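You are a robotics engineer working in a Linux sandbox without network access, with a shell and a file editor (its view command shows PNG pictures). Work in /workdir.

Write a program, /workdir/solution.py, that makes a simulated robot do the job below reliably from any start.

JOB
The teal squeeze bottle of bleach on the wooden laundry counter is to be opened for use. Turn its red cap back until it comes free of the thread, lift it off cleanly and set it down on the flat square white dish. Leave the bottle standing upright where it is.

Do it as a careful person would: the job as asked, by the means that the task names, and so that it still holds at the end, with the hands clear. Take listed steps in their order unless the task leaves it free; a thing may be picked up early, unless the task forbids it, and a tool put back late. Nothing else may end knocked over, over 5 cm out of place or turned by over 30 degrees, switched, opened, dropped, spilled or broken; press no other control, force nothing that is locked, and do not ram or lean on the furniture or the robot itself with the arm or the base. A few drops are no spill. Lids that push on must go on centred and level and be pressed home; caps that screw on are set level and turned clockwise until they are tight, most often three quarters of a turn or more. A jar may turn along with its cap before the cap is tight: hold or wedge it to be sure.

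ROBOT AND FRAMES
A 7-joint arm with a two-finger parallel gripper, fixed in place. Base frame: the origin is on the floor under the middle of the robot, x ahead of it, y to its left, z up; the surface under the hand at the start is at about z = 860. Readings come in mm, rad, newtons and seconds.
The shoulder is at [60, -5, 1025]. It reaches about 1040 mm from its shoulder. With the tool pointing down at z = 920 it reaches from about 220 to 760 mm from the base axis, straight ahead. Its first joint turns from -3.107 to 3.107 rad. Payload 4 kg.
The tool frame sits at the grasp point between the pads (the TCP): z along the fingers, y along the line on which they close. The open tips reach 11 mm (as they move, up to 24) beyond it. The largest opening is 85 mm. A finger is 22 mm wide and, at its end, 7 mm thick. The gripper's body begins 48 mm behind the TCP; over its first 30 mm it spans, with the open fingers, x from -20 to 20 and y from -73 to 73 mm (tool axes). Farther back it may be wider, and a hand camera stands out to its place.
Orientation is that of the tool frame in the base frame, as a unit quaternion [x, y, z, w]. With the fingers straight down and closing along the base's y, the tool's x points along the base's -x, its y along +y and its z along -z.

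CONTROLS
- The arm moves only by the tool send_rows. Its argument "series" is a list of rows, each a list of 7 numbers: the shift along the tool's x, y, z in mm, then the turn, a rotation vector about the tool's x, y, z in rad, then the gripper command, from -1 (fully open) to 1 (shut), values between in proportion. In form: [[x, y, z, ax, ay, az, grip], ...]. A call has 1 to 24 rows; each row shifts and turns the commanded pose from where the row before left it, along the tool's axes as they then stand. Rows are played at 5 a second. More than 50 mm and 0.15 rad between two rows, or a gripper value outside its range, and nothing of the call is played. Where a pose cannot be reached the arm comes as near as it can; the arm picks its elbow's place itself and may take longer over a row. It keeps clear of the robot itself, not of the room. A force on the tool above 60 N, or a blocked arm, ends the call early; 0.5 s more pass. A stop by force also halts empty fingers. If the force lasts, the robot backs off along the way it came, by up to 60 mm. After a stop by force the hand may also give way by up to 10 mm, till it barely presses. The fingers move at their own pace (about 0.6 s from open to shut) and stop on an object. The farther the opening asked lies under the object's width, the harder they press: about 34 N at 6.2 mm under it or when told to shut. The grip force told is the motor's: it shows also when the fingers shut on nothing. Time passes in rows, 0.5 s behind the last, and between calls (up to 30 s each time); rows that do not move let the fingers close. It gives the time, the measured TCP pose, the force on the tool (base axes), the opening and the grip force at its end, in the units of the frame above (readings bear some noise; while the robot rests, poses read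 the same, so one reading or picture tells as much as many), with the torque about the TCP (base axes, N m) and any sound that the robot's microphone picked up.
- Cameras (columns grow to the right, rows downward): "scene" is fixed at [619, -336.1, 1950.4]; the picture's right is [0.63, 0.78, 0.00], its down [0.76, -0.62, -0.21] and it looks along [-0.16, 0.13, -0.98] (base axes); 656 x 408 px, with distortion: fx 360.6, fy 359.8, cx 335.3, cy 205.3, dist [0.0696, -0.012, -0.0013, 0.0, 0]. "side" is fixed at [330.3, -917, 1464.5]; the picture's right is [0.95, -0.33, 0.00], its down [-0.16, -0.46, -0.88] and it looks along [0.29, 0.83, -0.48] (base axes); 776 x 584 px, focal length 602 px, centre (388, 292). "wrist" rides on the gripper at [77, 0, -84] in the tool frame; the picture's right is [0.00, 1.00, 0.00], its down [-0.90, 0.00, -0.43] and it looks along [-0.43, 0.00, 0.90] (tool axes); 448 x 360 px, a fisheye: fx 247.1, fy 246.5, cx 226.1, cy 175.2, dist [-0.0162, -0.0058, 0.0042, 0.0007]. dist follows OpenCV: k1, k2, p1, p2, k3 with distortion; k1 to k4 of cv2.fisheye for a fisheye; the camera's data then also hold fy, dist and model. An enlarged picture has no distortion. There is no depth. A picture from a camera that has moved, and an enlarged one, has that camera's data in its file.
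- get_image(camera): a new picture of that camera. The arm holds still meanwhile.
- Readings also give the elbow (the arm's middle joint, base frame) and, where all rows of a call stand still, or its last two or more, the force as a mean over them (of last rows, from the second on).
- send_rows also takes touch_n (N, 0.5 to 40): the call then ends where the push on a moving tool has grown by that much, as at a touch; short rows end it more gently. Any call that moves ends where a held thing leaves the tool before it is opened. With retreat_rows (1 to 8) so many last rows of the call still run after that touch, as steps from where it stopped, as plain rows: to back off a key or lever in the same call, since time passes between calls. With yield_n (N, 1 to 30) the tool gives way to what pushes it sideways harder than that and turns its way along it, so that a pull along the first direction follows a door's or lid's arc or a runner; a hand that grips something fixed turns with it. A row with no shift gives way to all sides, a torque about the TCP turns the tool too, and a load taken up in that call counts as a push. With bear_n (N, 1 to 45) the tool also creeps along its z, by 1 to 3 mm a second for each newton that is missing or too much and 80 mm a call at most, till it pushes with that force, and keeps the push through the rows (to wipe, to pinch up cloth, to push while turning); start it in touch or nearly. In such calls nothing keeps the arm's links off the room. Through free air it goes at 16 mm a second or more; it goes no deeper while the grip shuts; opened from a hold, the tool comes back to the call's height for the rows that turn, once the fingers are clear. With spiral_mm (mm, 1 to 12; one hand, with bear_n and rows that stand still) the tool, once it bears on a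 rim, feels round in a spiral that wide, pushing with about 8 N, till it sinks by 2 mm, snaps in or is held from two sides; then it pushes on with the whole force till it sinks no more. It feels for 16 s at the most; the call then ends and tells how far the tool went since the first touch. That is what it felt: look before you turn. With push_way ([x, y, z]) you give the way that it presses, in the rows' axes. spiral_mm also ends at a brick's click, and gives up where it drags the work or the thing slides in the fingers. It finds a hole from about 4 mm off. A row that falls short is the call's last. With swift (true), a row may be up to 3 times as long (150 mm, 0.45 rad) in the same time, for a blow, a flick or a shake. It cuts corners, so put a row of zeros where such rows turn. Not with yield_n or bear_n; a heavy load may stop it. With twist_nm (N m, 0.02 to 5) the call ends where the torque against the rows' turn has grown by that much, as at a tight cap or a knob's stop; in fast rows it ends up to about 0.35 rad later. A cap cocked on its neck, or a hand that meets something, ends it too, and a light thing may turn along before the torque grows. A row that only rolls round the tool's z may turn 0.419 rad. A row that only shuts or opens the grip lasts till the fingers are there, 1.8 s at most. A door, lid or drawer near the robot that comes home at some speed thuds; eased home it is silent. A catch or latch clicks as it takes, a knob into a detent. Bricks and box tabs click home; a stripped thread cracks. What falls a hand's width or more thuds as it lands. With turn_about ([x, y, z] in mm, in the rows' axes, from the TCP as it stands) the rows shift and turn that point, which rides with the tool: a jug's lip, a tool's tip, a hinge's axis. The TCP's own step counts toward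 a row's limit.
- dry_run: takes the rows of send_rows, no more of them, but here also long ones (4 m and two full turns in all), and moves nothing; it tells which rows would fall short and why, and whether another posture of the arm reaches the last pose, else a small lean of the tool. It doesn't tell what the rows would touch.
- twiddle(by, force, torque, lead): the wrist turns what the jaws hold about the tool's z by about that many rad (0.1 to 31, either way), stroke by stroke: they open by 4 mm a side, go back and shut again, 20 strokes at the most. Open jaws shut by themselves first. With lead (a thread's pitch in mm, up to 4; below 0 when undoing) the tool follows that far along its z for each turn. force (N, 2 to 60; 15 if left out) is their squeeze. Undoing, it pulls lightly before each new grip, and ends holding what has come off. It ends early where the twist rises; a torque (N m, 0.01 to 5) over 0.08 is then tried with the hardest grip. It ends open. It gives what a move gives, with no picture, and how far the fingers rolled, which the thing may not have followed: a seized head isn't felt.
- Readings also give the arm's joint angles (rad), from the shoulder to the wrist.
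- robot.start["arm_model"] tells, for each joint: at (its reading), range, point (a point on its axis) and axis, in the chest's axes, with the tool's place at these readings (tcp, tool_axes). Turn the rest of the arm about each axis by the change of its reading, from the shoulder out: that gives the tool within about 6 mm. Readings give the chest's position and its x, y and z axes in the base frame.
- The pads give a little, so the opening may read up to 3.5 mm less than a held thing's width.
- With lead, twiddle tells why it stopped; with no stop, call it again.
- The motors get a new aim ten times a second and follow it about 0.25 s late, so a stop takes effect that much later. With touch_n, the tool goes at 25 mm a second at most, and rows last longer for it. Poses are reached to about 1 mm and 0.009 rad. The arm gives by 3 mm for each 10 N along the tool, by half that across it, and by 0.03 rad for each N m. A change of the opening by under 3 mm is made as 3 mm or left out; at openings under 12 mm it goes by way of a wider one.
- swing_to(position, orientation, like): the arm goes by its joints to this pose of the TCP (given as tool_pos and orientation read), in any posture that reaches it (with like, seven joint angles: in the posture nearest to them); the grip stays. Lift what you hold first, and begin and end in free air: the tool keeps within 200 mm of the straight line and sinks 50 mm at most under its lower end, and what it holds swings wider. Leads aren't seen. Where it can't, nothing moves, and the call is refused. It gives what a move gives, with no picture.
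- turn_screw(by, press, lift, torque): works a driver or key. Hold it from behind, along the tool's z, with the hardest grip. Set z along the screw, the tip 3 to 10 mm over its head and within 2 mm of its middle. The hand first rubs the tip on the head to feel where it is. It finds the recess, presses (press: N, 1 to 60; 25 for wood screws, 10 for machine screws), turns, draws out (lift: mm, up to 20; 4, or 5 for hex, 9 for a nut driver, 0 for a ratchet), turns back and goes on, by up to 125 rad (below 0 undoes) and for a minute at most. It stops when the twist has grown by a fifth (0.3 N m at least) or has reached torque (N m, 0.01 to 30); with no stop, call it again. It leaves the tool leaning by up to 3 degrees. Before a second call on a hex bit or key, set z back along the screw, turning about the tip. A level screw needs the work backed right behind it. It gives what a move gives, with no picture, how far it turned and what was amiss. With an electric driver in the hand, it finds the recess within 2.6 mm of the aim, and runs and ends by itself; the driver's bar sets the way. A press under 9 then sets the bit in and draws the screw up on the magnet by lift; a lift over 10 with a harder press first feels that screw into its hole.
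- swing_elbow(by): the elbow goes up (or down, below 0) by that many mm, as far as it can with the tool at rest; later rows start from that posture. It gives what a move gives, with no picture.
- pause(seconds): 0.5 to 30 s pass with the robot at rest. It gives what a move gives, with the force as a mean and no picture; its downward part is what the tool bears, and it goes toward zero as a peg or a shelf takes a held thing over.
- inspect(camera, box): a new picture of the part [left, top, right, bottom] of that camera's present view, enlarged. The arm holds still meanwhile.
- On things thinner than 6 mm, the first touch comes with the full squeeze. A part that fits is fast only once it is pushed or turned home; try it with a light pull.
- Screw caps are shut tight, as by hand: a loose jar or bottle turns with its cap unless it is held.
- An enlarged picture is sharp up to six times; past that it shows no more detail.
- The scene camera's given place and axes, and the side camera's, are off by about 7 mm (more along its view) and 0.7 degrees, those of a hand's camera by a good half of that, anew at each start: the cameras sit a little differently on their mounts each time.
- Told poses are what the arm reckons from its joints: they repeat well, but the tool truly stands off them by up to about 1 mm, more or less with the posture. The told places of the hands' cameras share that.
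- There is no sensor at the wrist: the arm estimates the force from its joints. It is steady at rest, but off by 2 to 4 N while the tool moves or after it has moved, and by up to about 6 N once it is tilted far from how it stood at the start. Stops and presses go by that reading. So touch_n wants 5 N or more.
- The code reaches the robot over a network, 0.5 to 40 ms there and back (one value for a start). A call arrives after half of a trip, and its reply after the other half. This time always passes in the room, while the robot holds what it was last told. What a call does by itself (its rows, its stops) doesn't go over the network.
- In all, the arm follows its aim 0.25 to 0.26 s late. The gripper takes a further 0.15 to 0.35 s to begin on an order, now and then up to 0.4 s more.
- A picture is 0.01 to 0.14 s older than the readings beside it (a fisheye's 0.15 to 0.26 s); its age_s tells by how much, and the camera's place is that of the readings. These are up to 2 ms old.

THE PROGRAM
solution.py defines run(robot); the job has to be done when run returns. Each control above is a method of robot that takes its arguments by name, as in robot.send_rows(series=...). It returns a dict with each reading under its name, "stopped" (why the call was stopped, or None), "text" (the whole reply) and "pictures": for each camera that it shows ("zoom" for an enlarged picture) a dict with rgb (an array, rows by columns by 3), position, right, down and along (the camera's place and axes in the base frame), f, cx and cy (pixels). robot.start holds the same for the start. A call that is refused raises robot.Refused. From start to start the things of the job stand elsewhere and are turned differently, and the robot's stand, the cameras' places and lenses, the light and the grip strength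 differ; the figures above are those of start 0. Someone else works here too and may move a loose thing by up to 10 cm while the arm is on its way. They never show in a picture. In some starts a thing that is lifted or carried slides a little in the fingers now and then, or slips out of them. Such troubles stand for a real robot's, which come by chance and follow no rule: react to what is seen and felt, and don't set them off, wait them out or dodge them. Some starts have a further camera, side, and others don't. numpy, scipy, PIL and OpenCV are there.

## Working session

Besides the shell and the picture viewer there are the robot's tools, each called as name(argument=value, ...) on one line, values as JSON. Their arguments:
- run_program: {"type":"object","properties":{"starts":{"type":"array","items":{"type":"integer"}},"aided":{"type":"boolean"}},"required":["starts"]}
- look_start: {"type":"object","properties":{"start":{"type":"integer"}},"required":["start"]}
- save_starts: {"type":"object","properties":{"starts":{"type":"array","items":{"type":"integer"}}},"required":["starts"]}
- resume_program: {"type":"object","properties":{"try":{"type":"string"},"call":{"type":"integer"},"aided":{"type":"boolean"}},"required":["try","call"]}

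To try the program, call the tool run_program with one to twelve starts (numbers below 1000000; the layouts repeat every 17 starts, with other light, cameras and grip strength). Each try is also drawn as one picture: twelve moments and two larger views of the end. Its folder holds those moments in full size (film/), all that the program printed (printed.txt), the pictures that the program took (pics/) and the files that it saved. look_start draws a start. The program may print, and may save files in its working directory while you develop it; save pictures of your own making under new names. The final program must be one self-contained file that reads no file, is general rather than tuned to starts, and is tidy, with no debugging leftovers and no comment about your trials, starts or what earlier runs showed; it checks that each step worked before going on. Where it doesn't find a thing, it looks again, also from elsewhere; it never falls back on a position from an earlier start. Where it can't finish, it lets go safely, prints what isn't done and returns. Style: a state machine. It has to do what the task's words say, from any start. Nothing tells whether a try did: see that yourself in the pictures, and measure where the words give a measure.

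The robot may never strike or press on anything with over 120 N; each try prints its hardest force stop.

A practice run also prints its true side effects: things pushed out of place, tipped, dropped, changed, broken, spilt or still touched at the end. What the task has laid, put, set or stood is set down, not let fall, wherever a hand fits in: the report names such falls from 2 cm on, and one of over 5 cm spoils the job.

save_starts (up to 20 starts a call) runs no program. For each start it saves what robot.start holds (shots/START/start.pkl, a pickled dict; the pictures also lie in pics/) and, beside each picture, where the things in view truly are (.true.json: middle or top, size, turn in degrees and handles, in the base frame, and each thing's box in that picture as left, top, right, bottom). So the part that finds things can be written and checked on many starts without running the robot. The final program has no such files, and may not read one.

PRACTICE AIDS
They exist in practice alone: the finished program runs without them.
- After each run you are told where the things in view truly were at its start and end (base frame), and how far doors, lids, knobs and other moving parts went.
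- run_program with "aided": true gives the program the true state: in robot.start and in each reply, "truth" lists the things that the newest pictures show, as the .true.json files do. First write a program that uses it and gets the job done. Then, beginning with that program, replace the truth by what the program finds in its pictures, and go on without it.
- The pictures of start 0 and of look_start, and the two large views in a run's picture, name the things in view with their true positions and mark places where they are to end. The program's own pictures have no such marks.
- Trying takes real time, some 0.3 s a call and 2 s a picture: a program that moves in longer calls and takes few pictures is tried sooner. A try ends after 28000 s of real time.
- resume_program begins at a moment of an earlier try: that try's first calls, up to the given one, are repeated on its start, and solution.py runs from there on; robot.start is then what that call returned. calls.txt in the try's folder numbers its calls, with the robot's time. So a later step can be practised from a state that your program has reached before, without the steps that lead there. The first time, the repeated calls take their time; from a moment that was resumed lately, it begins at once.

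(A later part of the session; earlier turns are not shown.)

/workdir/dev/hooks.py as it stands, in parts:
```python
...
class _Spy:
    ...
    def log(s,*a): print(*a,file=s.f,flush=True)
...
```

```bash
cd /workdir && cut -c1-260 runs/028_start0/log.txt | sed -e 's/ q \[[^]]*\]//' -e 's/ D=[-0-9,]*//' | sed -n 1,125p
```

```text
== find_bottle
1 get_image scene  B=744,-331,991 y-45 t0
2 swing 0 t=8.7 [ 598.3 -258.4 1235.5] F [ 1.6 -4.3 -3.5] w=85.3/0.1  B=744,-331,991 y-45 t0 L=744,-331,1112 rel0 t0 
   -> find_bottle top [ 747.4 -329.6 1126. ] yaw None err None dish None idle 0.0  B=744,-331,991 y-45 t0 L=744,-331,1112 rel0 t0
== measure_bottle
3 send_ 8 t=11.4 [ 644.1 -346.1 1186.8] F [ 2.5 -1.3 -1.5] w=85.3/0.1  B=744,-331,991 y-45 t0 L=744,-331,1112 rel0 t0 
4 get_image wrist  B=744,-331,991 y-45 t0 L=744,-331,1112 rel0 t0
5 send_ 8 t=14.1 [ 652.9 -282.8 1186.8] F [ 3.  -4.3 -1.8] w=85.3/0.0  B=744,-331,991 y-45 t0 L=744,-331,1112 rel0 t0 
6 send_ 3 t=15.2 [ 652.9 -284.7 1185.8] F [ 3.2 -3.  -2. ] w=85.3/0.0  B=744,-331,991 y-45 t0 L=744,-331,1112 rel0 t0 
7 get_image wrist  B=744,-331,991 y-45 t0 L=744,-331,1112 rel0 t0
8 send_ 8 t=17.9 [ 694.6 -239.1 1186.8] F [-0.3 -3.4 -1.1] w=85.3/0.1  B=744,-331,991 y-45 t0 L=744,-331,1112 rel0 t0 
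9 get_image wrist  B=744,-331,991 y-45 t0 L=744,-331,1112 rel0 t0
   -> measure_bottle top [ 743.5 -329.6 1126. ] yaw 132 err (4.7-0.9j) dish None idle 0.0  B=744,-331,991 y-45 t0 L=744,-331,1112 rel0 t0
== loosen
10 send_ 7 t=20.6 [ 720.9 -318.9 1149.7] F [ 1.4 -2.8 -2.3] w=85.3/0.0  B=744,-331,991 y-45 t0 L=744,-331,1112 rel0 t0 
11 get_image wrist  B=744,-331,991 y-45 t0 L=744,-331,1112 rel0 t0
12 send_ 3 t=22.4 [ 721.  -318.9 1149.6] F [ 1.4 -2.7 -2.5] w=24.5/0.1  B=744,-331,991 y-45 t0 L=744,-331,1112 rel0 t0 
13 send_ 14 t=25.7 [ 770.5 -342.7 1142. ] F [ 2.6 -4.  -3.5] w=24.5/0.0  B=744,-331,991 y-45 t0 L=744,-331,1112 rel0 t0 
14 send_ 11 t=27.7 [ 770.2 -342.9 1137.3] F [ 1.7 -2.9 -1.6] w=24.5/0.0  B=744,-331,991 y-45 t0 L=744,-331,1112 rel0 t0 stopped in row 7: the force on the tool changed by as much as was asked; the commanded pos
15 send_ 3 t=28.8 [ 770.7 -342.2 1142.1] F [ 1.1 -2.1 -3.9] w=24.5/0.1  B=744,-331,991 y-45 t0 L=744,-331,1112 rel0 t0 
16 send_ 5 t=30.9 [ 762.6 -352.5 1142. ] F [ 0.3 -4.2 -1.6] w=24.5/0.1  B=744,-331,991 y-45 t0 L=744,-331,1112 rel0 t0 
17 send_ 6 t=32.6 [ 762.4 -352.8 1137.4] F [ 2.4 -5.6 19.8] w=24.5/0.1  B=744,-331,992 y-44 t0 L=744,-331,1112 rel0 t0 
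18 send_ 24 t=38.0 [ 770.3 -341.4 1137.3] F [ 1.2 -3.8 17.4] w=24.5/0.1  B=744,-330,991 y-39 t0 L=744,-330,1113 rel20 t0 
19 send_ 24 t=43.3 [ 772.9 -328.9 1137.4] F [ 1.6 -3.7 15.7] w=24.5/0.1  B=744,-330,991 y-39 t0 L=744,-330,1113 rel45 t0 
20 send_ 4 t=44.6 [ 773.8 -329.1 1142.3] F [ 1.  -3.2 -4.5] w=24.5/0.0  B=744,-330,991 y-39 t0 L=744,-330,1113 rel45 t0 
21 send_ 5 t=47.3 [ 769.9 -343.2 1141.1] F [ 1.8 -2.  -2.5] w=24.5/0.0  B=744,-330,991 y-39 t0 L=744,-330,1113 rel45 t0 
22 send_ 7 t=49.2 [ 769.7 -343.2 1137.9] F [ 3.6 -3.1 18.9] w=24.5/0.2  B=744,-330,991 y-39 t0 L=744,-330,1113 rel45 t0 
23 send_ 5 t=50.8 [ 772.9 -330.5 1138.2] F [ 7.2 -4.8 19.2] w=24.8/1.3  B=744,-330,992 y-39 t0 L=744,-330,1113 rel70 t0 
24 send_ 4 t=52.9 [ 773.6 -328.8 1143. ] F [ 2.2 -2.9 -4.2] w=24.5/0.0  B=744,-330,991 y-39 t0 L=744,-330,1113 rel70 t0 
25 send_ 3 t=54.0 [ 773.5 -329.  1143.2] F [ 2.4 -3.1 -4.1] w=24.5/0.1  B=744,-330,991 y-39 t0 L=744,-330,1113 rel70 t0 
26 send_ 5 t=55.8 [ 770.  -343.3 1144. ] F [ 0.6 -2.4 -3.5] w=24.5/0.0  B=744,-330,991 y-39 t0 L=744,-330,1113 rel70 t0 
27 send_ 15 t=59.3 [ 649.6 -283.4 1186.5] F [ 1.6 -2.7 -2. ] w=24.5/0.0  B=744,-330,991 y-39 t0 L=744,-330,1113 rel70 t0 
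28 send_ 3 t=60.4 [ 648.9 -284.2 1188.7] F [ 1.2 -2.2 -2.5] w=24.5/0.0  B=744,-330,991 y-39 t0 L=744,-330,1113 rel70 t0 
   -> loosen top [ 743.5 -329.6 1127.6] yaw 132 err (4.7-0.9j) dish None idle -3.5  B=744,-330,991 y-39 t0 L=744,-330,1113 rel70 t0
== check_loose
29 send_ 3 t=62.5 [ 649.  -284.2 1188.6] F [ 1.1 -2.4 -2.3] w=85.3/0.0  B=744,-330,991 y-39 t0 L=744,-330,1113 rel70 t0 
30 send_ 8 t=65.0 [ 639.7 -345.3 1187.8] F [ 2.6 -2.5  0. ] w=85.3/0.0  B=744,-330,991 y-39 t0 L=744,-330,1113 rel70 t0 
31 get_image wrist  B=744,-330,991 y-39 t0 L=744,-330,1113 rel70 t0
32 send_ 8 t=67.5 [ 649.2 -284.2 1188.3] F [ 1.5 -4.2 -3. ] w=85.3/0.1  B=744,-330,991 y-39 t0 L=744,-330,1113 rel70 t0 
33 get_image wrist  B=744,-330,991 y-39 t0 L=744,-330,1113 rel70 t0
34 send_ 8 t=70.2 [ 692.3 -238.4 1187.8] F [-0.7 -4.3 -2.7] w=85.3/0.1  B=744,-330,991 y-39 t0 L=744,-330,1113 rel70 t0 
35 get_image wrist  B=744,-330,991 y-39 t0 L=744,-330,1113 rel70 t0
   -> check_loose top [ 743.4 -329.  1127.6] yaw 150 err (3.9-0.4j) dish None idle -3.5  B=744,-330,991 y-39 t0 L=744,-330,1113 rel70 t0
== turn_bottle_back
36 send_ 8 t=73.2 [ 720.  -318.3 1151.9] F [ 0.2 -0.1 -2.5] w=85.3/0.0  B=744,-330,991 y-39 t0 L=744,-330,1113 rel70 t0 
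37 send_ 3 t=74.4 [ 720.6 -317.6 1150.3] F [ 0.4 -1.2 -1.9] w=85.3/0.1  B=744,-330,991 y-39 t0 L=744,-330,1113 rel70 t0 
38 get_image wrist  B=744,-330,991 y-39 t0 L=744,-330,1113 rel70 t0
39 send_ 3 t=76.3 [ 720.5 -317.6 1150.4] F [ 0.5 -1.3 -1.8] w=24.1/0.0  B=744,-330,991 y-39 t0 L=744,-330,1113 rel70 t0 
40 send_ 14 t=79.6 [ 771.4 -342.7 1143.7] F [ 0.8 -2.9 -3.1] w=24.1/0.0  B=744,-330,991 y-39 t0 L=744,-330,1113 rel70 t0 
41 send_ 3 t=80.8 [ 770.5 -341.8 1144.9] F [ 1.6 -3.7 -3.3] w=24.1/0.0  B=744,-330,991 y-39 t0 L=744,-330,1113 rel70 t0 
42 send_ 11 t=83.1 [ 770.6 -341.6 1137.9] F [ 0.6 -4.5 -1.8] w=24.1/0.2  B=744,-330,991 y-39 t0 L=744,-330,1113 rel70 t0 stopped in row 9: the force on the tool changed by as much as was asked; the commanded po
43 send_ 3 t=84.3 [ 770.5 -341.6 1143.2] F [ 2.1 -2.6 -3.6] w=24.1/0.1  B=744,-330,991 y-39 t0 L=744,-330,1113 rel70 t0 
44 send_ 2 t=85.2 [ 771.7 -339.5 1142.8] F [ 1.  -3.  -3.1] w=24.1/0.1  B=744,-330,991 y-39 t0 L=744,-330,1113 rel70 t0 
45 send_ 7 t=87.1 [ 771.4 -339.8 1138.2] F [ 2.1 -2.8 17.5] w=24.1/0.1  B=744,-330,991 y-39 t0 L=744,-330,1113 rel70 t0 
46 send_ 2 t=88.0 [ 769.2 -343.7 1138.1] F [ 2.  -3.  18.2] w=24.1/0.0  B=744,-330,991 y-39 t0 L=744,-330,1113 rel62 t0 
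47 send_ 5 t=89.5 [ 769.5 -343.7 1143.1] F [ 1.9 -3.1 -2.4] w=24.1/0.2  B=744,-330,991 y-39 t0 L=744,-330,1113 rel62 t0 
48 send_ 3 t=90.8 [ 771.1 -340.1 1143.1] F [-0.3 -1.1 -3. ] w=24.1/0.0  B=744,-330,991 y-39 t0 L=744,-330,1113 rel62 t0 
49 send_ 7 t=92.8 [ 771.2 -340.  1138.1] F [ 0.4 -2.3 20.1] w=24.1/0.1  B=744,-330,991 y-39 t0 L=744,-330,1113 rel62 t0 
50 send_ 2 t=93.7 [ 769.3 -344.1 1138. ] F [ 1.9 -2.7 18.3] w=24.1/0.0  B=744,-330,991 y-39 t0 L=744,-330,1113 rel53 t0 
51 send_ 5 t=95.2 [ 769.2 -344.  1142.9] F [ 2.3 -3.2 -3.5] w=24.1/0.1  B=744,-330,991 y-39 t0 L=744,-330,1113 rel53 t0 
52 send_ 3 t=96.3 [ 769.2 -344.  1142.9] F [ 2.3 -3.4 -3.8] w=24.1/0.1  B=744,-330,991 y-39 t0 L=744,-330,1113 rel53 t0 
53 send_ 2 t=97.3 [ 771.4 -342.  1143.3] F [ 1.4 -2.2 -1. ] w=24.1/0.0  B=744,-330,991 y-39 t0 L=744,-330,1113 rel53 t0 
54 send_ 15 t=100.9 [ 647.9 -283.3 1187.2] F [ 2.5 -2.7 -3.1] w=24.1/0.0  B=744,-330,991 y-39 t0 L=744,-330,1113 rel53 t0 
   -> turn_bottle_back top [ 743.4 -329.  1127.4] yaw 150 err (3.9-0.4j) dish None idle -3.3  B=744,-330,991 y-39 t0 L=744,-330,1113 rel53 t0
== check_loose
55 send_ 3 t=102.6 [ 647.9 -283.3 1187.4] F [ 2.4 -2.9 -3.1] w=85.0/0.1  B=744,-330,991 y-39 t0 L=744,-330,1113 rel53 t0 
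56 send_ 8 t=105.1 [ 640.1 -345.6 1187.1] F [ 3.4 -0.4 -2.6] w=85.0/0.0  B=744,-330,991 y-39 t0 L=744,-330,1113 rel53 t0 
57 get_image wrist  B=744,-330,991 y-39 t0 L=744,-330,1113 rel53 t0
58 send_ 8 t=107.7 [ 648.6 -283.2 1187.5] F [ 1.4 -3.9 -2.7] w=85.0/0.1  B=744,-330,991 y-39 t0 L=744,-330,1113 rel53 t0 
59 get_image wrist  B=744,-330,991 y-39 t0 L=744,-330,1113 rel53 t0
60 send_ 7 t=110.5 [ 690.8 -237.4 1188.5] F [ 0.1 -2.9 -3.2] w=85.0/0.1  B=744,-330,991 y-39 t0 L=744,-330,1113 rel53 t0 
61 get_image wrist  B=744,-330,991 y-39 t0 L=744,-330,1113 rel53 t0
   -> check_loose top [ 743.8 -328.4 1127.4] yaw 135 err (3.7-1.2j) dish None idle -3.3  B=744,-330,991 y-39 t0 L=744,-330,1113 rel53 t0
== loosen
62 send_ 7 t=113.6 [ 721.  -317.9 1151. ] F [ 0.1 -2.1 -2.5] w=85.0/0.0  B=744,-330,991 y-39 t0 L=744,-330,1113 rel53 t0 
63 get_image wrist  B=744,-330,991 y-39 t0 L=744,-330,1113 rel53 t0
64 send_ 3 t=115.3 [ 721.1 -317.9 1150.9] F [ 0.2 -2.2 -2.4] w=24.1/0.1  B=744,-330,991 y-39 t0 L=744,-330,1113 rel53 t0 
65 send_ 14 t=118.7 [ 770.8 -342.  1143.3] F [-1.1 -1.8 -2.1] w=24.1/0.1  B=744,-330,991 y-39 t0 L=744,-330,1113 rel53 t0 
66 send_ 11 t=121.0 [ 770.7 -341.7 1138. ] F [ 0.5 -2.2 -1.3] w=24.1/0.0  B=744,-330,991 y-39 t0 L=744,-330,1113 rel53 t0 stopped in row 9: the force on the tool changed by as much as was asked; the commanded p
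67 send_ 3 t=122.1 [ 771.  -341.7 1142.5] F [-0.1 -2.2 -3.7] w=24.1/0.0  B=744,-330,991 y-39 t0 L=744,-330,1113 rel53 t0 
68 send_ 3 t=123.2 [ 770.6 -340.8 1143.3] F [-0.4 -1.1 -2.2] w=24.1/0.1  B=744,-330,991 y-39 t0 L=744,-330,1113 rel53 t0 
69 send_ 5 t=125.1 [ 761.9 -351.9 1143.9] F [ 0.9 -2.3 -2.7] w=24.1/0.1  B=744,-330,991 y-39 t0 L=744,-330,1113 rel53 t0 
70 send_ 6 t=126.8 [ 762.1 -351.  1138.1] F [ 4.1 -1.4 18.3] w=24.1/0.0  B=744,-330,992 y-39 t0 L=744,-330,1113 rel53 t0 
71 send_ 24 t=132.2 [ 770.  -341.2 1138.4] F [ 1.1 -5.6 16.5] w=24.1/0.0  B=744,-330,991 y-39 t0 L=744,-330,1113 rel79 t0 
72 send_ 24 t=137.5 [ 772.6 -328.4 1138.4] F [-0.4 -2.7 18.4] w=24.1/0.1  B=744,-330,991 y-39 t0 L=744,-330,1114 rel105 t0 
73 send_ 4 t=138.8 [ 773.4 -327.1 1143.4] F [-0.4 -0.4 -5.2] w=24.1/0.1  B=744,-330,991 y-39 t0 L=744,-330,1114 rel105 t0 
74 send_ 5 t=140.7 [ 771.4 -339.8 1142.7] F [ 2.1 -3.  -1.7] w=24.1/0.0  B=744,-330,991 y-39 t0 L=744,-330,1114 rel105 t0 
75 send_ 6 t=142.4 [ 770.1 -341.4 1138.5] F [-0.2 -3.7 19.6] w=24.1/0.7  B=744,-330,991 y-39 t0 L=744,-330,1114 rel105 t0 
76 send_ 5 t=143.9 [ 772.6 -328.9 1138.8] F [ 2.9 -3.7 18.8] w=24.5/0.4  B=744,-330,991 y-39 t0 L=744,-330,1114 rel130 t0 
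77 send_ 4 t=145.2 [ 773.1 -328.1 1144.1] F [ 3.4 -1.1 -3.1] w=24.1/0.2  B=744,-330,991 y-39 t0 L=744,-330,1114 rel130 t0 
78 send_ 3 t=146.4 [ 773.1 -328.2 1143.7] F [ 3.2 -1.  -3.2] w=24.1/0.1  B=744,-330,991 y-39 t0 L=744,-330,1114 rel130 t0 
79 send_ 5 t=147.9 [ 770.5 -342.4 1143.1] F [ 2.5 -1.5 -2.7] w=24.1/0.1  B=744,-330,991 y-39 t0 L=744,-330,1114 rel130 t0 
80 send_ 15 t=151.4 [ 649.9 -282.2 1189. ] F [ 1.7 -3.1 -4.8] w=24.1/0.0  B=744,-330,991 y-39 t0 L=744,-330,1114 rel130 t0 
   -> loosen top [ 743.8 -328.4 1128.2] yaw 135 err (3.7-1.2j) dish None idle -2.1  B=744,-330,991 y-39 t0 L=744,-330,1114 rel130 t0
== check_loose
81 send_ 3 t=153.4 [ 649.9 -282.2 1189.1] F [ 1.6 -3.  -4.7] w=85.3/0.2  B=744,-330,991 y-39 t0 L=744,-330,1114 rel130 t0 
82 send_ 7 t=155.6 [ 639.3 -343.9 1188.7] F [ 1.6 -2.1 -1.9] w=85.3/0.0  B=744,-330,991 y-39 t0 L=744,-330,1114 rel130 t0 
83 send_ 3 t=156.7 [ 640.  -344.7 1188.3] F [ 0.9 -2.4 -1.4] w=85.3/0.0  B=744,-330,991 y-39 t0 L=744,-330,1114 rel130 t0 
84 get_image wrist  B=744,-330,991 y-39 t0 L=744,-330,1114 rel130 t0
85 send_ 8 t=159.1 [ 649.3 -282.8 1188.6] F [-0.3 -2.4 -4. ] w=85.3/0.1  B=744,-330,991 y-39 t0 L=744,-330,1114 rel130 t0 
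86 get_image wrist  B=744,-330,991 y-39 t0 L=744,-330,1114 rel130 t0
87 send_ 8 t=161.4 [ 691.5 -238.2 1188.9] F [-0.4 -3.3 -4.3] w=85.3/0.1  B=744,-330,991 y-39 t0 L=744,-330,1114 rel130 t0 
88 get_image wrist  B=744,-330,991 y-39 t0 L=744,-330,1114 rel130 t0
   -> check_loose top [ 743.9 -329.4 1128.2] yaw 135 err (3-0.4j) dish None idle -2.1  B=744,-330,991 y-39 t0 L=744,-330,1114 rel130 t0
== unscrew
89 send_ 8 t=163.8 [ 721.4 -317.6 1152.5] F [ 2.3 -2.2 -4.9] w=85.3/0.1  B=744,-330,991 y-39 t0 L=744,-330,1114 rel130 t0 
90 send_ 3 t=165.0 [ 721.5 -319.2 1151. ] F [ 0.7 -0.9 -4.4] w=85.3/0.1  B=744,-330,991 y-39 t0 L=744,-330,1114 rel130 t0 
91 get_image wrist  B=744,-330,991 y-39 t0 L=744,-330,1114 rel130 t0
92 send_ 3 t=166.7 [ 721.4 -319.3 1150.9] F [ 0.6 -0.8 -4.3] w=23.8/0.1  B=744,-330,991 y-39 t0 L=744,-330,1114 rel130 t0 
93 send_ 14 t=170.0 [ 770.9 -342.5 1144.8] F [ 0.6 -2.3 -2. ] w=23.8/0.0  B=744,-330,991 y-39 t0 L=744,-330,1114 rel130 t0 
94 send_ 11 t=172.3 [ 770.6 -342.6 1138.8] F [ 1.5 -2.5 -1.1] w=23.8/0.0  B=744,-330,991 y-39 t0 L=744,-330,1114 rel130 t0 stopped in row 9: the force on the tool changed by as much as was asked; the commanded 
95 send_ 3 t=173.5 [ 771.  -342.7 1143.8] F [ 1.2 -3.3 -4.7] w=23.8/0.1  B=744,-330,991 y-39 t0 L=744,-330,1114 rel130 t0 
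96 send_ 5 t=175.0 [ 763.2 -353.5 1144.2] F [ 1.2 -3.1 -2.4] w=23.8/0.1  B=744,-330,991 y-39 t0 L=744,-330,1114 rel130 t0 
97 send_ 6 t=176.7 [ 763.3 -352.9 1138.8] F [ 1.9 -4.3 19.3] w=23.8/0.5  B=744,-330,991 y-39 t0 L=744,-330,1114 rel130 t0 
98 send_ 9 t=179.0 [ 774.4 -329.9 1139.2] F [ 2.8 -5.7 18.7] w=23.8/0.6  B=744,-330,992 y-39 t0 L=744,-329,1114 rel179 t0 
99 send_ 4 t=180.4 [ 773.8 -329.8 1143.3] F [ 2.8 -1.9 -2.3] w=23.8/0.2  B=744,-330,991 y-39 t0 L=744,-330,1114 rel179 t0 
100 send_ 8 t=182.7 [ 763.1 -352.8 1144.3] F [ 2.4 -1.4 -4.3] w=23.8/0.0  B=744,-330,991 y-39 t0 L=744,-330,1114 rel179 t0 
101 send_ 5 t=184.4 [ 763.4 -352.4 1139.3] F [ 1.6 -2.8 18.8] w=23.8/0.3  B=744,-330,991 y-39 t0 L=744,-330,1114 rel180 t0 
102 send_ 9 t=186.7 [ 774.1 -329.3 1139.9] F [ 5.7 -3.1 21.2] w=23.8/1.1  B=744,-330,992 y-39 t0 L=744,-330,1115 rel228 t0 
103 send_ 4 t=188.0 [ 773.6 -330.5 1144.9] F [ 2.3 -2.4 -2.1] w=23.8/0.0  B=744,-330,991 y-39 t0 L=744,-330,1115 rel228 t0 
104 send_ 8 t=190.3 [ 763.4 -351.9 1145.4] F [ 1.4 -3.2 -2.2] w=23.8/0.0  B=744,-330,991 y-39 t0 L=744,-330,1115 rel228 t0 
105 send_ 5 t=191.8 [ 763.5 -352.1 1140. ] F [ 1.7 -3.3 18.1] w=23.8/0.1  B=744,-330,991 y-39 t0 L=744,-330,1115 rel228 t0 
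106 send_ 9 t=194.2 [ 773.9 -329.9 1140.2] F [ 4.6 -4.4 17.8] w=23.8/0.7  B=744,-330,991 y-39 t0 L=744,-330,1115 rel277 t0 
107 send_ 4 t=195.5 [ 774.  -329.5 1145.3] F [ 3.  -1.4 -3.7] w=23.8/0.0  B=744,-330,991 y-39 t0 L=744,-330,1115 rel277 t0 
108 send_ 8 t=197.6 [ 762.3 -352.7 1145.3] F [ 0.  -3.7 -4. ] w=23.8/0.0  B=744,-330,991 y-39 t0 L=744,-330,1115 rel277 t0 
```

run_program(starts=[1,2,4,6,7,8,9,10,11,12,13,14], aided=true)

```text
start 1: the program ran to its end; ended at 0 s after 2 calls; force stops 0; side effects: none; picture: runs/029_start1/film.png
truly, at the start (base frame, mm): thick bleach bottle middle [626.0, 413.0, 991.0], turned 60.0 degrees; tablet dish middle [474.0, 170.0, 864.0], turned -10.0 degrees; lid middle [626.0, 413.0, 1112.0], turned 60.0 degrees; spin dryer crank middle [640.0, 267.0, 1013.0], turned to 0.0 degrees (shut 0.0, open 360.0); hand spa dial middle [306.0, 440.0, 897.0], turned to 0.0 degrees (shut 0.0, open 120.0); hand spa middle [407.0, 473.0, 915.0], turned -44.0 degrees
truly, at the end (base frame, mm): thick bleach bottle middle [626.0, 413.0, 991.0], turned 60.0 degrees; tablet dish middle [474.0, 170.0, 864.0], turned -10.0 degrees; lid middle [626.0, 413.0, 1112.0], turned 60.0 degrees; spin dryer crank middle [640.0, 267.0, 1013.0], turned to 0.0 degrees (shut 0.0, open 360.0); hand spa dial middle [306.0, 440.0, 897.0], turned to 0.0 degrees (shut 0.0, open 120.0); hand spa middle [407.0, 473.0, 915.0], turned -44.0 degrees
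truly, parts that move: spin dryer crank turns from 0 (shut) to 360 (open) degrees: 0 at the start, 0 to 0 on the way, 0 at the end; hand spa dial turns from 0 (shut) to 120 (open) degrees: 0 at the start, 0 to 0 on the way, 0 at the end
Not done: unscrew the cap, lift it off, set it on the dish (it found no way there; nothing moved).
find_bottle

start 2: the program ran to its end; ended at 222 s after 111 calls; force stops 0; side effects: none; picture: runs/029_start2/film.png
truly, at the start (base frame, mm): thick bleach bottle middle [392.0, -769.0, 991.0], turned 59.0 degrees; tablet dish middle [75.0, -543.0, 864.0], turned -19.0 degrees; spin dryer crank middle [300.0, -627.0, 1013.0], turned to 0.0 degrees (shut 0.0, open 360.0); hand spa dial middle [463.0, -288.0, 897.0], turned to 0.0 degrees (shut 0.0, open 120.0)
truly, at the end (base frame, mm): thick bleach bottle middle [392.0, -768.0, 991.0], turned 60.0 degrees; tablet dish middle [75.0, -543.0, 864.0], turned -19.0 degrees; lid middle [71.0, -546.0, 878.0], turned 139.0 degrees; spin dryer crank middle [300.0, -627.0, 1013.0], turned to 0.0 degrees (shut 0.0, open 360.0); spin dryer lid middle [164.0, -772.0, 1014.0], turned to -0.0 degrees (shut 0.0, open 95.0); spin dryer basket middle [167.0, -774.0, 932.0], turned to 0.0 degrees (shut 0.0, open 360.0)
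truly, parts that move: spin dryer crank turns from 0 (shut) to 360 (open) degrees: 0 at the start, 0 to 0 on the way, 0 at the end; hand spa dial turns from 0 (shut) to 120 (open) degrees: 0 at the start, 0 to 0 on the way, 0 at the end; spin dryer lid turns from 0 (shut) to 95 (open) degrees: -0 at the start, -0 to -0 on the way, -0 at the end; spin dryer basket turns from 0 (shut) to 360 (open) degrees: 0 at the start, 0 to 0 on the way, 0 at the end
Done: the cap lies on the dish and the bottle stands open in its place.
find_bottle measure_bottle loosen check_loose unscrew pinch_cap lift_cap find_dish aim_at_dish set_down verify

start 4: the program ran to its end; ended at 238 s after 115 calls; force stops 0; side effects: none; picture: runs/029_start4/film.png
truly, at the start (base frame, mm): thick bleach bottle middle [732.0, 341.0, 991.0], turned 74.0 degrees; tablet dish middle [525.0, 58.0, 864.0], turned -116.0 degrees
truly, at the end (base frame, mm): thick bleach bottle middle [732.0, 342.0, 991.0], turned 83.0 degrees; tablet dish middle [525.0, 58.0, 864.0], turned -116.0 degrees; spin dryer crank middle [676.0, 209.0, 1013.0], turned to 0.0 degrees (shut 0.0, open 360.0); lid middle [519.0, 62.0, 878.0], turned 162.0 degrees; spin dryer lid middle [796.0, 50.0, 1014.0], turned to -0.0 degrees (shut 0.0, open 95.0); spin dryer basket middle [799.0, 53.0, 932.0], turned to 0.0 degrees (shut 0.0, open 360.0)
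truly, parts that move: spin dryer crank turns from 0 (shut) to 360 (open) degrees: 0 at the start, 0 to 0 on the way, 0 at the end; spin dryer lid turns from 0 (shut) to 95 (open) degrees: -0 at the start, -0 to -0 on the way, -0 at the end; spin dryer basket turns from 0 (shut) to 360 (open) degrees: 0 at the start, 0 to 0 on the way, 0 at the end; hand spa dial turns from 0 (shut) to 120 (open) degrees: 0 at the start, 0 to 0 on the way, 0 at the end
Done: the cap lies on the dish and the bottle stands open in its place.
find_bottle measure_bottle loosen check_loose unscrew pinch_cap lift_cap find_dish aim_at_dish set_down verify

start 6: the program ran to its end; ended at 349 s after 221 calls; force stops 0; side effects: none; picture: runs/029_start6/film.png
truly, at the start (base frame, mm): thick bleach bottle middle [521.0, 177.0, 991.0], turned 91.0 degrees; tablet dish middle [316.0, 228.0, 864.0], turned -146.0 degrees; lid middle [521.0, 177.0, 1112.0], turned 91.0 degrees; spin dryer crank middle [639.0, 325.0, 1013.0], turned to 0.0 degrees (shut 0.0, open 360.0)
truly, at the end (base frame, mm): thick bleach bottle middle [521.0, 177.0, 991.0], turned 91.0 degrees; tablet dish middle [316.0, 228.0, 864.0], turned -146.0 degrees; lid middle [521.0, 177.0, 1112.0], turned 91.0 degrees; spin dryer crank middle [639.0, 325.0, 1013.0], turned to 0.0 degrees (shut 0.0, open 360.0); spin dryer lid middle [785.0, 190.0, 1014.0], turned to -0.0 degrees (shut 0.0, open 95.0); spin dryer basket middle [788.0, 193.0, 932.0], turned to 0.0 degrees (shut 0.0, open 360.0)
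truly, parts that move: spin dryer crank turns from 0 (shut) to 360 (open) degrees: 0 at the start, 0 to 0 on the way, 0 at the end; spin dryer lid turns from 0 (shut) to 95 (open) degrees: -0 at the start, -0 to -0 on the way, -0 at the end; spin dryer basket turns from 0 (shut) to 360 (open) degrees: 0 at the start, 0 to 0 on the way, 0 at the end
Not done: unscrew the cap, lift it off, set it on the dish (the step 'find_bottle' keeps failing).
find_bottle measure_bottle find_bottle measure_bottle find_bottle measure_bottle find_bottle measure_bottle find_bottle measure_bottle find_bottle measure_bottle find_bottle measure_bottle find_bottle measure_bottle

start 7: the program ran to its end; ended at 0 s after 2 calls; force stops 0; side effects: none; picture: runs/029_start7/film.png
truly, at the start (base frame, mm): thick bleach bottle middle [577.0, 374.0, 991.0], turned -127.0 degrees; tablet dish middle [234.0, 300.0, 864.0], turned -86.0 degrees; hand spa dial middle [326.0, 432.0, 897.0], turned to 0.0 degrees (shut 0.0, open 120.0); bath thermometer middle [65.0, 467.0, 868.0], turned -43.0 degrees; thermometer button middle [4.0, 524.0, 878.0], slid to -0.0 (shut 0.0, open 3.0); rolled face cloth middle [64.0, 573.0, 886.0]; rolled face cloth middle [128.0, 630.0, 886.0]
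truly, at the end (base frame, mm): thick bleach bottle middle [577.0, 374.0, 991.0], turned -127.0 degrees; tablet dish middle [234.0, 300.0, 864.0], turned -86.0 degrees; hand spa dial middle [326.0, 432.0, 897.0], turned to 0.0 degrees (shut 0.0, open 120.0); bath thermometer middle [65.0, 467.0, 868.0], turned -43.0 degrees; thermometer button middle [4.0, 524.0, 878.0], slid to -0.0 (shut 0.0, open 3.0); rolled face cloth middle [64.0, 573.0, 886.0]; rolled face cloth middle [128.0, 630.0, 886.0]
truly, parts that move: hand spa dial turns from 0 (shut) to 120 (open) degrees: 0 at the start, 0 to 0 on the way, 0 at the end; thermometer button slides from 0 (shut) to 3 (open) mm: -0 at the start, -0 to -0 on the way, -0 at the end
Not done: unscrew the cap, lift it off, set it on the dish (it found no way there; nothing moved).
find_bottle

start 8: the program ran to its end; ended at 0 s after 2 calls; force stops 0; side effects: none; picture: runs/029_start8/film.png
truly, at the start (base frame, mm): thick bleach bottle middle [662.0, 431.0, 991.0], turned 99.0 degrees; tablet dish middle [425.0, 114.0, 864.0], turned 28.0 degrees; hand spa dial middle [329.0, 430.0, 897.0], turned to 0.0 degrees (shut 0.0, open 120.0); bath thermometer middle [68.0, 465.0, 868.0], turned -43.0 degrees; rolled face cloth middle [68.0, 572.0, 886.0]; thermometer button middle [7.0, 523.0, 878.0], slid to -0.0 (shut 0.0, open 3.0)
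truly, at the end (base frame, mm): thick bleach bottle middle [662.0, 431.0, 991.0], turned 99.0 degrees; tablet dish middle [425.0, 114.0, 864.0], turned 28.0 degrees; hand spa dial middle [329.0, 430.0, 897.0], turned to 0.0 degrees (shut 0.0, open 120.0); bath thermometer middle [68.0, 465.0, 868.0], turned -43.0 degrees; rolled face cloth middle [68.0, 572.0, 886.0]; thermometer button middle [7.0, 523.0, 878.0], slid to -0.0 (shut 0.0, open 3.0)
truly, parts that move: hand spa dial turns from 0 (shut) to 120 (open) degrees: 0 at the start, 0 to 0 on the way, 0 at the end; thermometer button slides from 0 (shut) to 3 (open) mm: -0 at the start, -0 to -0 on the way, -0 at the end
Not done: unscrew the cap, lift it off, set it on the dish (it found no way there; nothing moved).
find_bottle

start 9: the program ran to its end; ended at 0 s after 2 calls; force stops 0; side effects: none; picture: runs/029_start9/film.png
truly, at the start (base frame, mm): thick bleach bottle middle [655.0, 453.0, 991.0], turned 65.0 degrees; tablet dish middle [491.0, 28.0, 864.0], turned -18.0 degrees; spin dryer crank middle [624.0, 300.0, 1013.0], turned to 0.0 degrees (shut 0.0, open 360.0)
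truly, at the end (base frame, mm): thick bleach bottle middle [655.0, 453.0, 991.0], turned 65.0 degrees; tablet dish middle [491.0, 28.0, 864.0], turned -18.0 degrees; spin dryer crank middle [624.0, 300.0, 1013.0], turned to 0.0 degrees (shut 0.0, open 360.0)
truly, parts that move: spin dryer crank turns from 0 (shut) to 360 (open) degrees: 0 at the start, 0 to 0 on the way, 0 at the end
Not done: unscrew the cap, lift it off, set it on the dish (it found no way there; nothing moved).
find_bottle

start 10: the program ran to its end; ended at 184 s after 124 calls; force stops 0; side effects: bleach/cap is still touched; picture: runs/029_start10/film.png
truly, at the start (base frame, mm): thick bleach bottle middle [318.0, 382.0, 991.0], turned -56.0 degrees; tablet dish middle [79.0, 340.0, 864.0], turned -51.0 degrees; lid middle [318.0, 382.0, 1112.0], turned -56.0 degrees; spin dryer crank middle [293.0, 619.0, 1013.0], turned to 0.0 degrees (shut 0.0, open 360.0)
truly, at the end (base frame, mm): thick bleach bottle middle [317.0, 383.0, 991.0], turned -52.0 degrees; tablet dish middle [79.0, 340.0, 864.0], turned -51.0 degrees; lid middle [231.0, 357.0, 1165.0], turned 119.0 degrees; spin dryer crank middle [293.0, 619.0, 1013.0], turned to 0.0 degrees (shut 0.0, open 360.0); spin dryer lid middle [492.0, 610.0, 1014.0], turned to -0.0 degrees (shut 0.0, open 95.0); spin dryer basket middle [492.0, 614.0, 932.0], turned to 0.0 degrees (shut 0.0, open 360.0); hand spa dial middle [-71.0, 524.0, 897.0], turned to 0.0 degrees (shut 0.0, open 120.0)
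truly, parts that move: spin dryer crank turns from 0 (shut) to 360 (open) degrees: 0 at the start, 0 to 0 on the way, 0 at the end; spin dryer lid turns from 0 (shut) to 95 (open) degrees: -0 at the start, -0 to -0 on the way, -0 at the end; spin dryer basket turns from 0 (shut) to 360 (open) degrees: 0 at the start, 0 to 0 on the way, 0 at the end; hand spa dial turns from 0 (shut) to 120 (open) degrees: 0 at the start, 0 to 0 on the way, 0 at the end
Not done: set the cap on the dish (the step 'aim_at_dish' keeps failing).
find_bottle measure_bottle loosen check_loose unscrew pinch_cap lift_cap find_dish aim_at_dish set_down aim_at_dish set_down aim_at_dish set_down aim_at_dish set_down aim_at_dish set_down aim_at_dish set_down aim_at_dish set_down aim_at_dish set_down

start 11: the program ran to its end; ended at 177 s after 77 calls; force stops 0; side effects: none; picture: runs/029_start11/film.png
truly, at the start (base frame, mm): thick bleach bottle middle [428.0, 304.0, 991.0], turned 148.0 degrees; tablet dish middle [269.0, 328.0, 864.0], turned -72.0 degrees; lid middle [428.0, 304.0, 1112.0], turned 148.0 degrees; hand spa dial middle [257.0, 544.0, 897.0], turned to 0.0 degrees (shut 0.0, open 120.0)
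truly, at the end (base frame, mm): thick bleach bottle middle [428.0, 304.0, 991.0], turned 149.0 degrees; tablet dish middle [269.0, 328.0, 864.0], turned -72.0 degrees; lid middle [272.0, 333.0, 878.0], turned 47.0 degrees; hand spa dial middle [257.0, 544.0, 897.0], turned to 0.0 degrees (shut 0.0, open 120.0); spin dryer crank middle [603.0, 398.0, 1013.0], turned to 0.0 degrees (shut 0.0, open 360.0); hand spa middle [354.0, 584.0, 915.0], turned -39.0 degrees
truly, parts that move: hand spa dial turns from 0 (shut) to 120 (open) degrees: 0 at the start, 0 to 0 on the way, 0 at the end; spin dryer crank turns from 0 (shut) to 360 (open) degrees: 0 at the start, 0 to 0 on the way, 0 at the end; spin dryer lid turns from 0 (shut) to 95 (open) degrees: -0 at the start, -0 to -0 on the way, -0 at the end; spin dryer basket turns from 0 (shut) to 360 (open) degrees: 0 at the start, 0 to 0 on the way, 0 at the end; thermometer button slides from 0 (shut) to 3 (open) mm: -0 at the start, -0 to -0 on the way, -0 at the end
Done: the cap lies on the dish and the bottle stands open in its place.
find_bottle measure_bottle loosen check_loose unscrew pinch_cap lift_cap find_dish aim_at_dish set_down verify

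start 12: the program ran to its end; ended at 322 s after 160 calls; force stops 0; side effects: none; picture: runs/029_start12/film.png
truly, at the start (base frame, mm): thick bleach bottle middle [748.0, 297.0, 991.0], turned -112.0 degrees; tablet dish middle [474.0, 59.0, 864.0], turned -124.0 degrees; spin dryer crank middle [594.0, 268.0, 1013.0], turned to 0.0 degrees (shut 0.0, open 360.0); spin dryer lid middle [728.0, 121.0, 1014.0], turned to -0.0 degrees (shut 0.0, open 95.0)
truly, at the end (base frame, mm): thick bleach bottle middle [748.0, 297.0, 991.0], turned -112.0 degrees; tablet dish middle [474.0, 59.0, 864.0], turned -124.0 degrees; lid middle [477.0, 67.0, 878.0], turned 80.0 degrees; spin dryer crank middle [594.0, 268.0, 1013.0], turned to 0.0 degrees (shut 0.0, open 360.0); spin dryer lid middle [728.0, 121.0, 1014.0], turned to -0.0 degrees (shut 0.0, open 95.0); spin dryer basket middle [731.0, 123.0, 932.0], turned to 0.0 degrees (shut 0.0, open 360.0)
truly, parts that move: spin dryer crank turns from 0 (shut) to 360 (open) degrees: 0 at the start, 0 to 0 on the way, 0 at the end; spin dryer lid turns from 0 (shut) to 95 (open) degrees: -0 at the start, -0 to -0 on the way, -0 at the end; spin dryer basket turns from 0 (shut) to 360 (open) degrees: 0 at the start, 0 to 0 on the way, 0 at the end; hand spa dial turns from 0 (shut) to 120 (open) degrees: 0 at the start, 0 to 0 on the way, 0 at the end
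Done: the cap lies on the dish and the bottle stands open in its place.
find_bottle measure_bottle loosen check_loose turn_bottle_back check_loose loosen check_loose unscrew pinch_cap lift_cap find_dish aim_at_dish set_down verify

start 13: the program ran to its end; ended at 350 s after 231 calls; force stops 0; side effects: none; picture: runs/029_start13/film.png
truly, at the start (base frame, mm): thick bleach bottle middle [570.0, -445.0, 991.0], turned -126.0 degrees; tablet dish middle [378.0, -195.0, 864.0], turned 52.0 degrees; spin dryer lid middle [328.0, -523.0, 1014.0], turned to -0.0 degrees (shut 0.0, open 95.0); spin dryer crank middle [464.0, -378.0, 1013.0], turned to 0.0 degrees (shut 0.0, open 360.0); spin dryer basket middle [331.0, -526.0, 932.0], turned to 0.0 degrees (shut 0.0, open 360.0); lid middle [570.0, -445.0, 1112.0], turned -126.0 degrees
truly, at the end (base frame, mm): thick bleach bottle middle [570.0, -444.0, 991.0], turned -125.0 degrees; tablet dish middle [378.0, -195.0, 864.0], turned 52.0 degrees; lid middle [570.0, -444.0, 1115.0], turned -145.0 degrees; spin dryer crank middle [464.0, -378.0, 1013.0], turned to 0.0 degrees (shut 0.0, open 360.0); spin dryer lid middle [328.0, -523.0, 1014.0], turned to -0.0 degrees (shut 0.0, open 95.0); spin dryer basket middle [331.0, -526.0, 932.0], turned to 0.0 degrees (shut 0.0, open 360.0); hand spa plug middle [889.0, -248.0, 1090.0], turned -132.0 degrees; hand spa middle [663.0, -139.0, 915.0], turned -132.0 degrees
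truly, parts that move: spin dryer lid turns from 0 (shut) to 95 (open) degrees: -0 at the start, -0 to -0 on the way, -0 at the end; spin dryer crank turns from 0 (shut) to 360 (open) degrees: 0 at the start, 0 to 0 on the way, 0 at the end; spin dryer basket turns from 0 (shut) to 360 (open) degrees: 0 at the start, 0 to 0 on the way, 0 at the end; hand spa dial turns from 0 (shut) to 120 (open) degrees: 0 at the start, 0 to 0 on the way, 0 at the end
Not done: unscrew the cap, lift it off, set it on the dish (the step 'check_loose' keeps failing).
find_bottle measure_bottle loosen check_loose turn_bottle_back check_loose turn_bottle_back check_loose turn_bottle_back check_loose turn_bottle_back check_loose turn_bottle_back check_loose loosen check_loose turn_bottle_back check_loose turn_bottle_back

start 14: the program ran to its end; ended at 178 s after 77 calls; force stops 0; side effects: none; picture: runs/029_start14/film.png
truly, at the start (base frame, mm): thick bleach bottle middle [460.0, 302.0, 991.0], turned -119.0 degrees; tablet dish middle [501.0, 68.0, 864.0], turned -124.0 degrees; lid middle [460.0, 302.0, 1112.0], turned -119.0 degrees
truly, at the end (base frame, mm): thick bleach bottle middle [460.0, 303.0, 991.0], turned -118.0 degrees; tablet dish middle [501.0, 68.0, 864.0], turned -124.0 degrees; lid middle [508.0, 73.0, 878.0], turned 156.0 degrees; spin dryer crank middle [630.0, 314.0, 1013.0], turned to 0.0 degrees (shut 0.0, open 360.0); spin dryer lid middle [777.0, 180.0, 1014.0], turned to -0.0 degrees (shut 0.0, open 95.0); spin dryer basket middle [780.0, 183.0, 932.0], turned to 0.0 degrees (shut 0.0, open 360.0)
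truly, parts that move: spin dryer crank turns from 0 (shut) to 360 (open) degrees: 0 at the start, 0 to 0 on the way, 0 at the end; hand spa dial turns from 0 (shut) to 120 (open) degrees: 0 at the start, 0 to 0 on the way, 0 at the end; spin dryer lid turns from 0 (shut) to 95 (open) degrees: -0 at the start, -0 to -0 on the way, -0 at the end; spin dryer basket turns from 0 (shut) to 360 (open) degrees: 0 at the start, 0 to 0 on the way, 0 at the end
Done: the cap lies on the dish and the bottle stands open in its place.
find_bottle measure_bottle loosen check_loose unscrew pinch_cap lift_cap find_dish aim_at_dish set_down verify
```

```bash
cd /workdir && cat > dev/lg.sh <<'E'
#!/bin/bash
# usage: lg.sh run from to [q]
f=/workdir/runs/$1/log.txt
if [ -n "$4" ]; then sed -n "$2,$3p" $f | sed -e 's/ D=[-0-9,]*//' -e 's/  */ /g' | cut -c1-330; else
sed -n "$2,$3p" $f | sed -e 's/ q \[[^]]*\]//' -e 's/ D=[-0-9,]*//' -e 's/  */ /g' | cut -c1-230; fi
E
chmod +x dev/lg.sh; dev/lg.sh 029_start6 1 32 q; cat runs/029_start1/calls.txt | cut -c1-400; grep -n '==' runs/029_start10/log.txt | head -14
```

```text
== find_bottle
1 get_image scene B=521,177,991 y91 t0 L=521,177,1112 rel0 t0
2 swing 0 t=8.0 [ 460.9 156.9 1235.7] F [0.2 2.1 1.2] w=85.2/0.1 q [ 0.2 0.4 -0.3 0.8 0.1 2. -0.1] B=521,177,991 y91 t0 L=521,177,1112 rel0 t0 
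 -> find_bottle top [ 516.4 178.9 1126. ] yaw None err None dish None idle 0.0 B=521,177,991 y91 t0 L=521,177,1112 rel0 t0
== measure_bottle
3 send_ 11 t=10.7 [ 516. 179.4 1193.9] F [ 0.3 -0.7 1.2] w=85.2/0.2 q [ 0.2 0.5 -0.5 0.7 0.2 1.9 0.9] B=521,177,991 y91 t0 L=521,177,1112 rel0 t0 
4 get_image wrist B=521,177,991 y91 t0 L=521,177,1112 rel0 t0
5 send_ 11 t=13.4 [ 516.5 178.4 1192.8] F [-0.8 0.8 2.4] w=85.2/0.0 q [ 0.3 0.5 -0.3 0.7 0.1 1.9 -0.1] B=521,177,991 y91 t0 L=521,177,1112 rel0 t0 
6 get_image wrist B=521,177,991 y91 t0 L=521,177,1112 rel0 t0
7 send_ 11 t=16.2 [ 516.2 179.3 1192.7] F [ 1.3 -0.1 1.5] w=85.2/0.1 q [ 0.3 0.5 -0.1 0.8 0. 1.9 -1. ] B=521,177,991 y91 t0 L=521,177,1112 rel0 t0 
8 get_image wrist B=521,177,991 y91 t0 L=521,177,1112 rel0 t0
9 send_ 19 t=20.5 [ 518. 181.1 1192.3] F [0.2 0.9 2.6] w=85.2/0.2 q [ 0.2 0.5 -0.5 0.7 0.2 1.9 0.9] B=521,177,991 y91 t0 L=521,177,1112 rel0 t0 
10 get_image wrist B=521,177,991 y91 t0 L=521,177,1112 rel0 t0
11 send_ 11 t=23.2 [ 518.5 181. 1193.4] F [-1.1 0.2 0.4] w=85.2/0.0 q [ 0.3 0.5 -0.3 0.7 0.1 1.9 -0.1] B=521,177,991 y91 t0 L=521,177,1112 rel0 t0 
12 get_image wrist B=521,177,991 y91 t0 L=521,177,1112 rel0 t0
13 send_ 11 t=25.9 [ 518.2 180.8 1193.8] F [0.7 0.6 0.3] w=85.2/0.0 q [ 0.3 0.5 -0.1 0.7 0. 1.9 -1. ] B=521,177,991 y91 t0 L=521,177,1112 rel0 t0 
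14 get_image wrist B=521,177,991 y91 t0 L=521,177,1112 rel0 t0
15 send_ 19 t=30.3 [ 517.8 181.3 1193.2] F [-0.1 0.5 1.2] w=85.2/0.1 q [ 0.2 0.5 -0.5 0.7 0.3 1.9 0.9] B=521,177,991 y91 t0 L=521,177,1112 rel0 t0 
16 get_image wrist B=521,177,991 y91 t0 L=521,177,1112 rel0 t0
17 send_ 11 t=33.0 [ 518.6 180.3 1193.8] F [0.3 1.6 0.6] w=85.2/0.0 q [ 0.3 0.5 -0.3 0.7 0.1 1.9 -0.1] B=521,177,991 y91 t0 L=521,177,1112 rel0 t0 
18 get_image wrist B=521,177,991 y91 t0 L=521,177,1112 rel0 t0
19 send_ 11 t=35.7 [ 518.1 180.3 1193. ] F [0.6 1.4 0.8] w=85.2/0.2 q [ 0.3 0.5 -0.1 0.7 0. 1.9 -1. ] B=521,177,991 y91 t0 L=521,177,1112 rel0 t0 
20 get_image wrist B=521,177,991 y91 t0 L=521,177,1112 rel0 t0
21 send_ 19 t=40.0 [ 518.3 181.6 1193. ] F [-1.1 1.5 1. ] w=85.2/0.1 q [ 0.2 0.5 -0.5 0.7 0.3 1.9 0.9] B=521,177,991 y91 t0 L=521,177,1112 rel0 t0 
22 get_image wrist B=521,177,991 y91 t0 L=521,177,1112 rel0 t0
23 send_ 11 t=42.8 [ 518.7 181.2 1192.7] F [ 0.9 -0.5 0.9] w=85.2/0.1 q [ 0.2 0.5 -0.3 0.7 0.1 1.9 -0.1] B=521,177,991 y91 t0 L=521,177,1112 rel0 t0 
24 get_image wrist B=521,177,991 y91 t0 L=521,177,1112 rel0 t0
25 send_ 11 t=45.5 [ 517.7 181.2 1192.6] F [-1.2 0.4 1.6] w=85.2/0.1 q [ 0.3 0.5 -0.1 0.7 0. 1.9 -1. ] B=521,177,991 y91 t0 L=521,177,1112 rel0 t0 
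26 get_image wrist B=521,177,991 y91 t0 L=521,177,1112 rel0 t0
 -> measure_bottle top [ 518. 181.2 1126. ] yaw None err (2.6-2.7j) dish None idle 0.0 B=521,177,991 y91 t0 L=521,177,1112 rel0 t0
== find_bottle
27 get_image scene B=521,177,991 y91 t0 L=521,177,1112 rel0 t0
1 0.1 s get_image
1:== find_bottle
5:== measure_bottle
13:== loosen
32:== check_loose
41:== unscrew
62:== pinch_cap
78:== lift_cap
82:== find_dish
85:== aim_at_dish
90:== set_down
96:== aim_at_dish
101:== set_down
107:== aim_at_dish
112:== set_down
```

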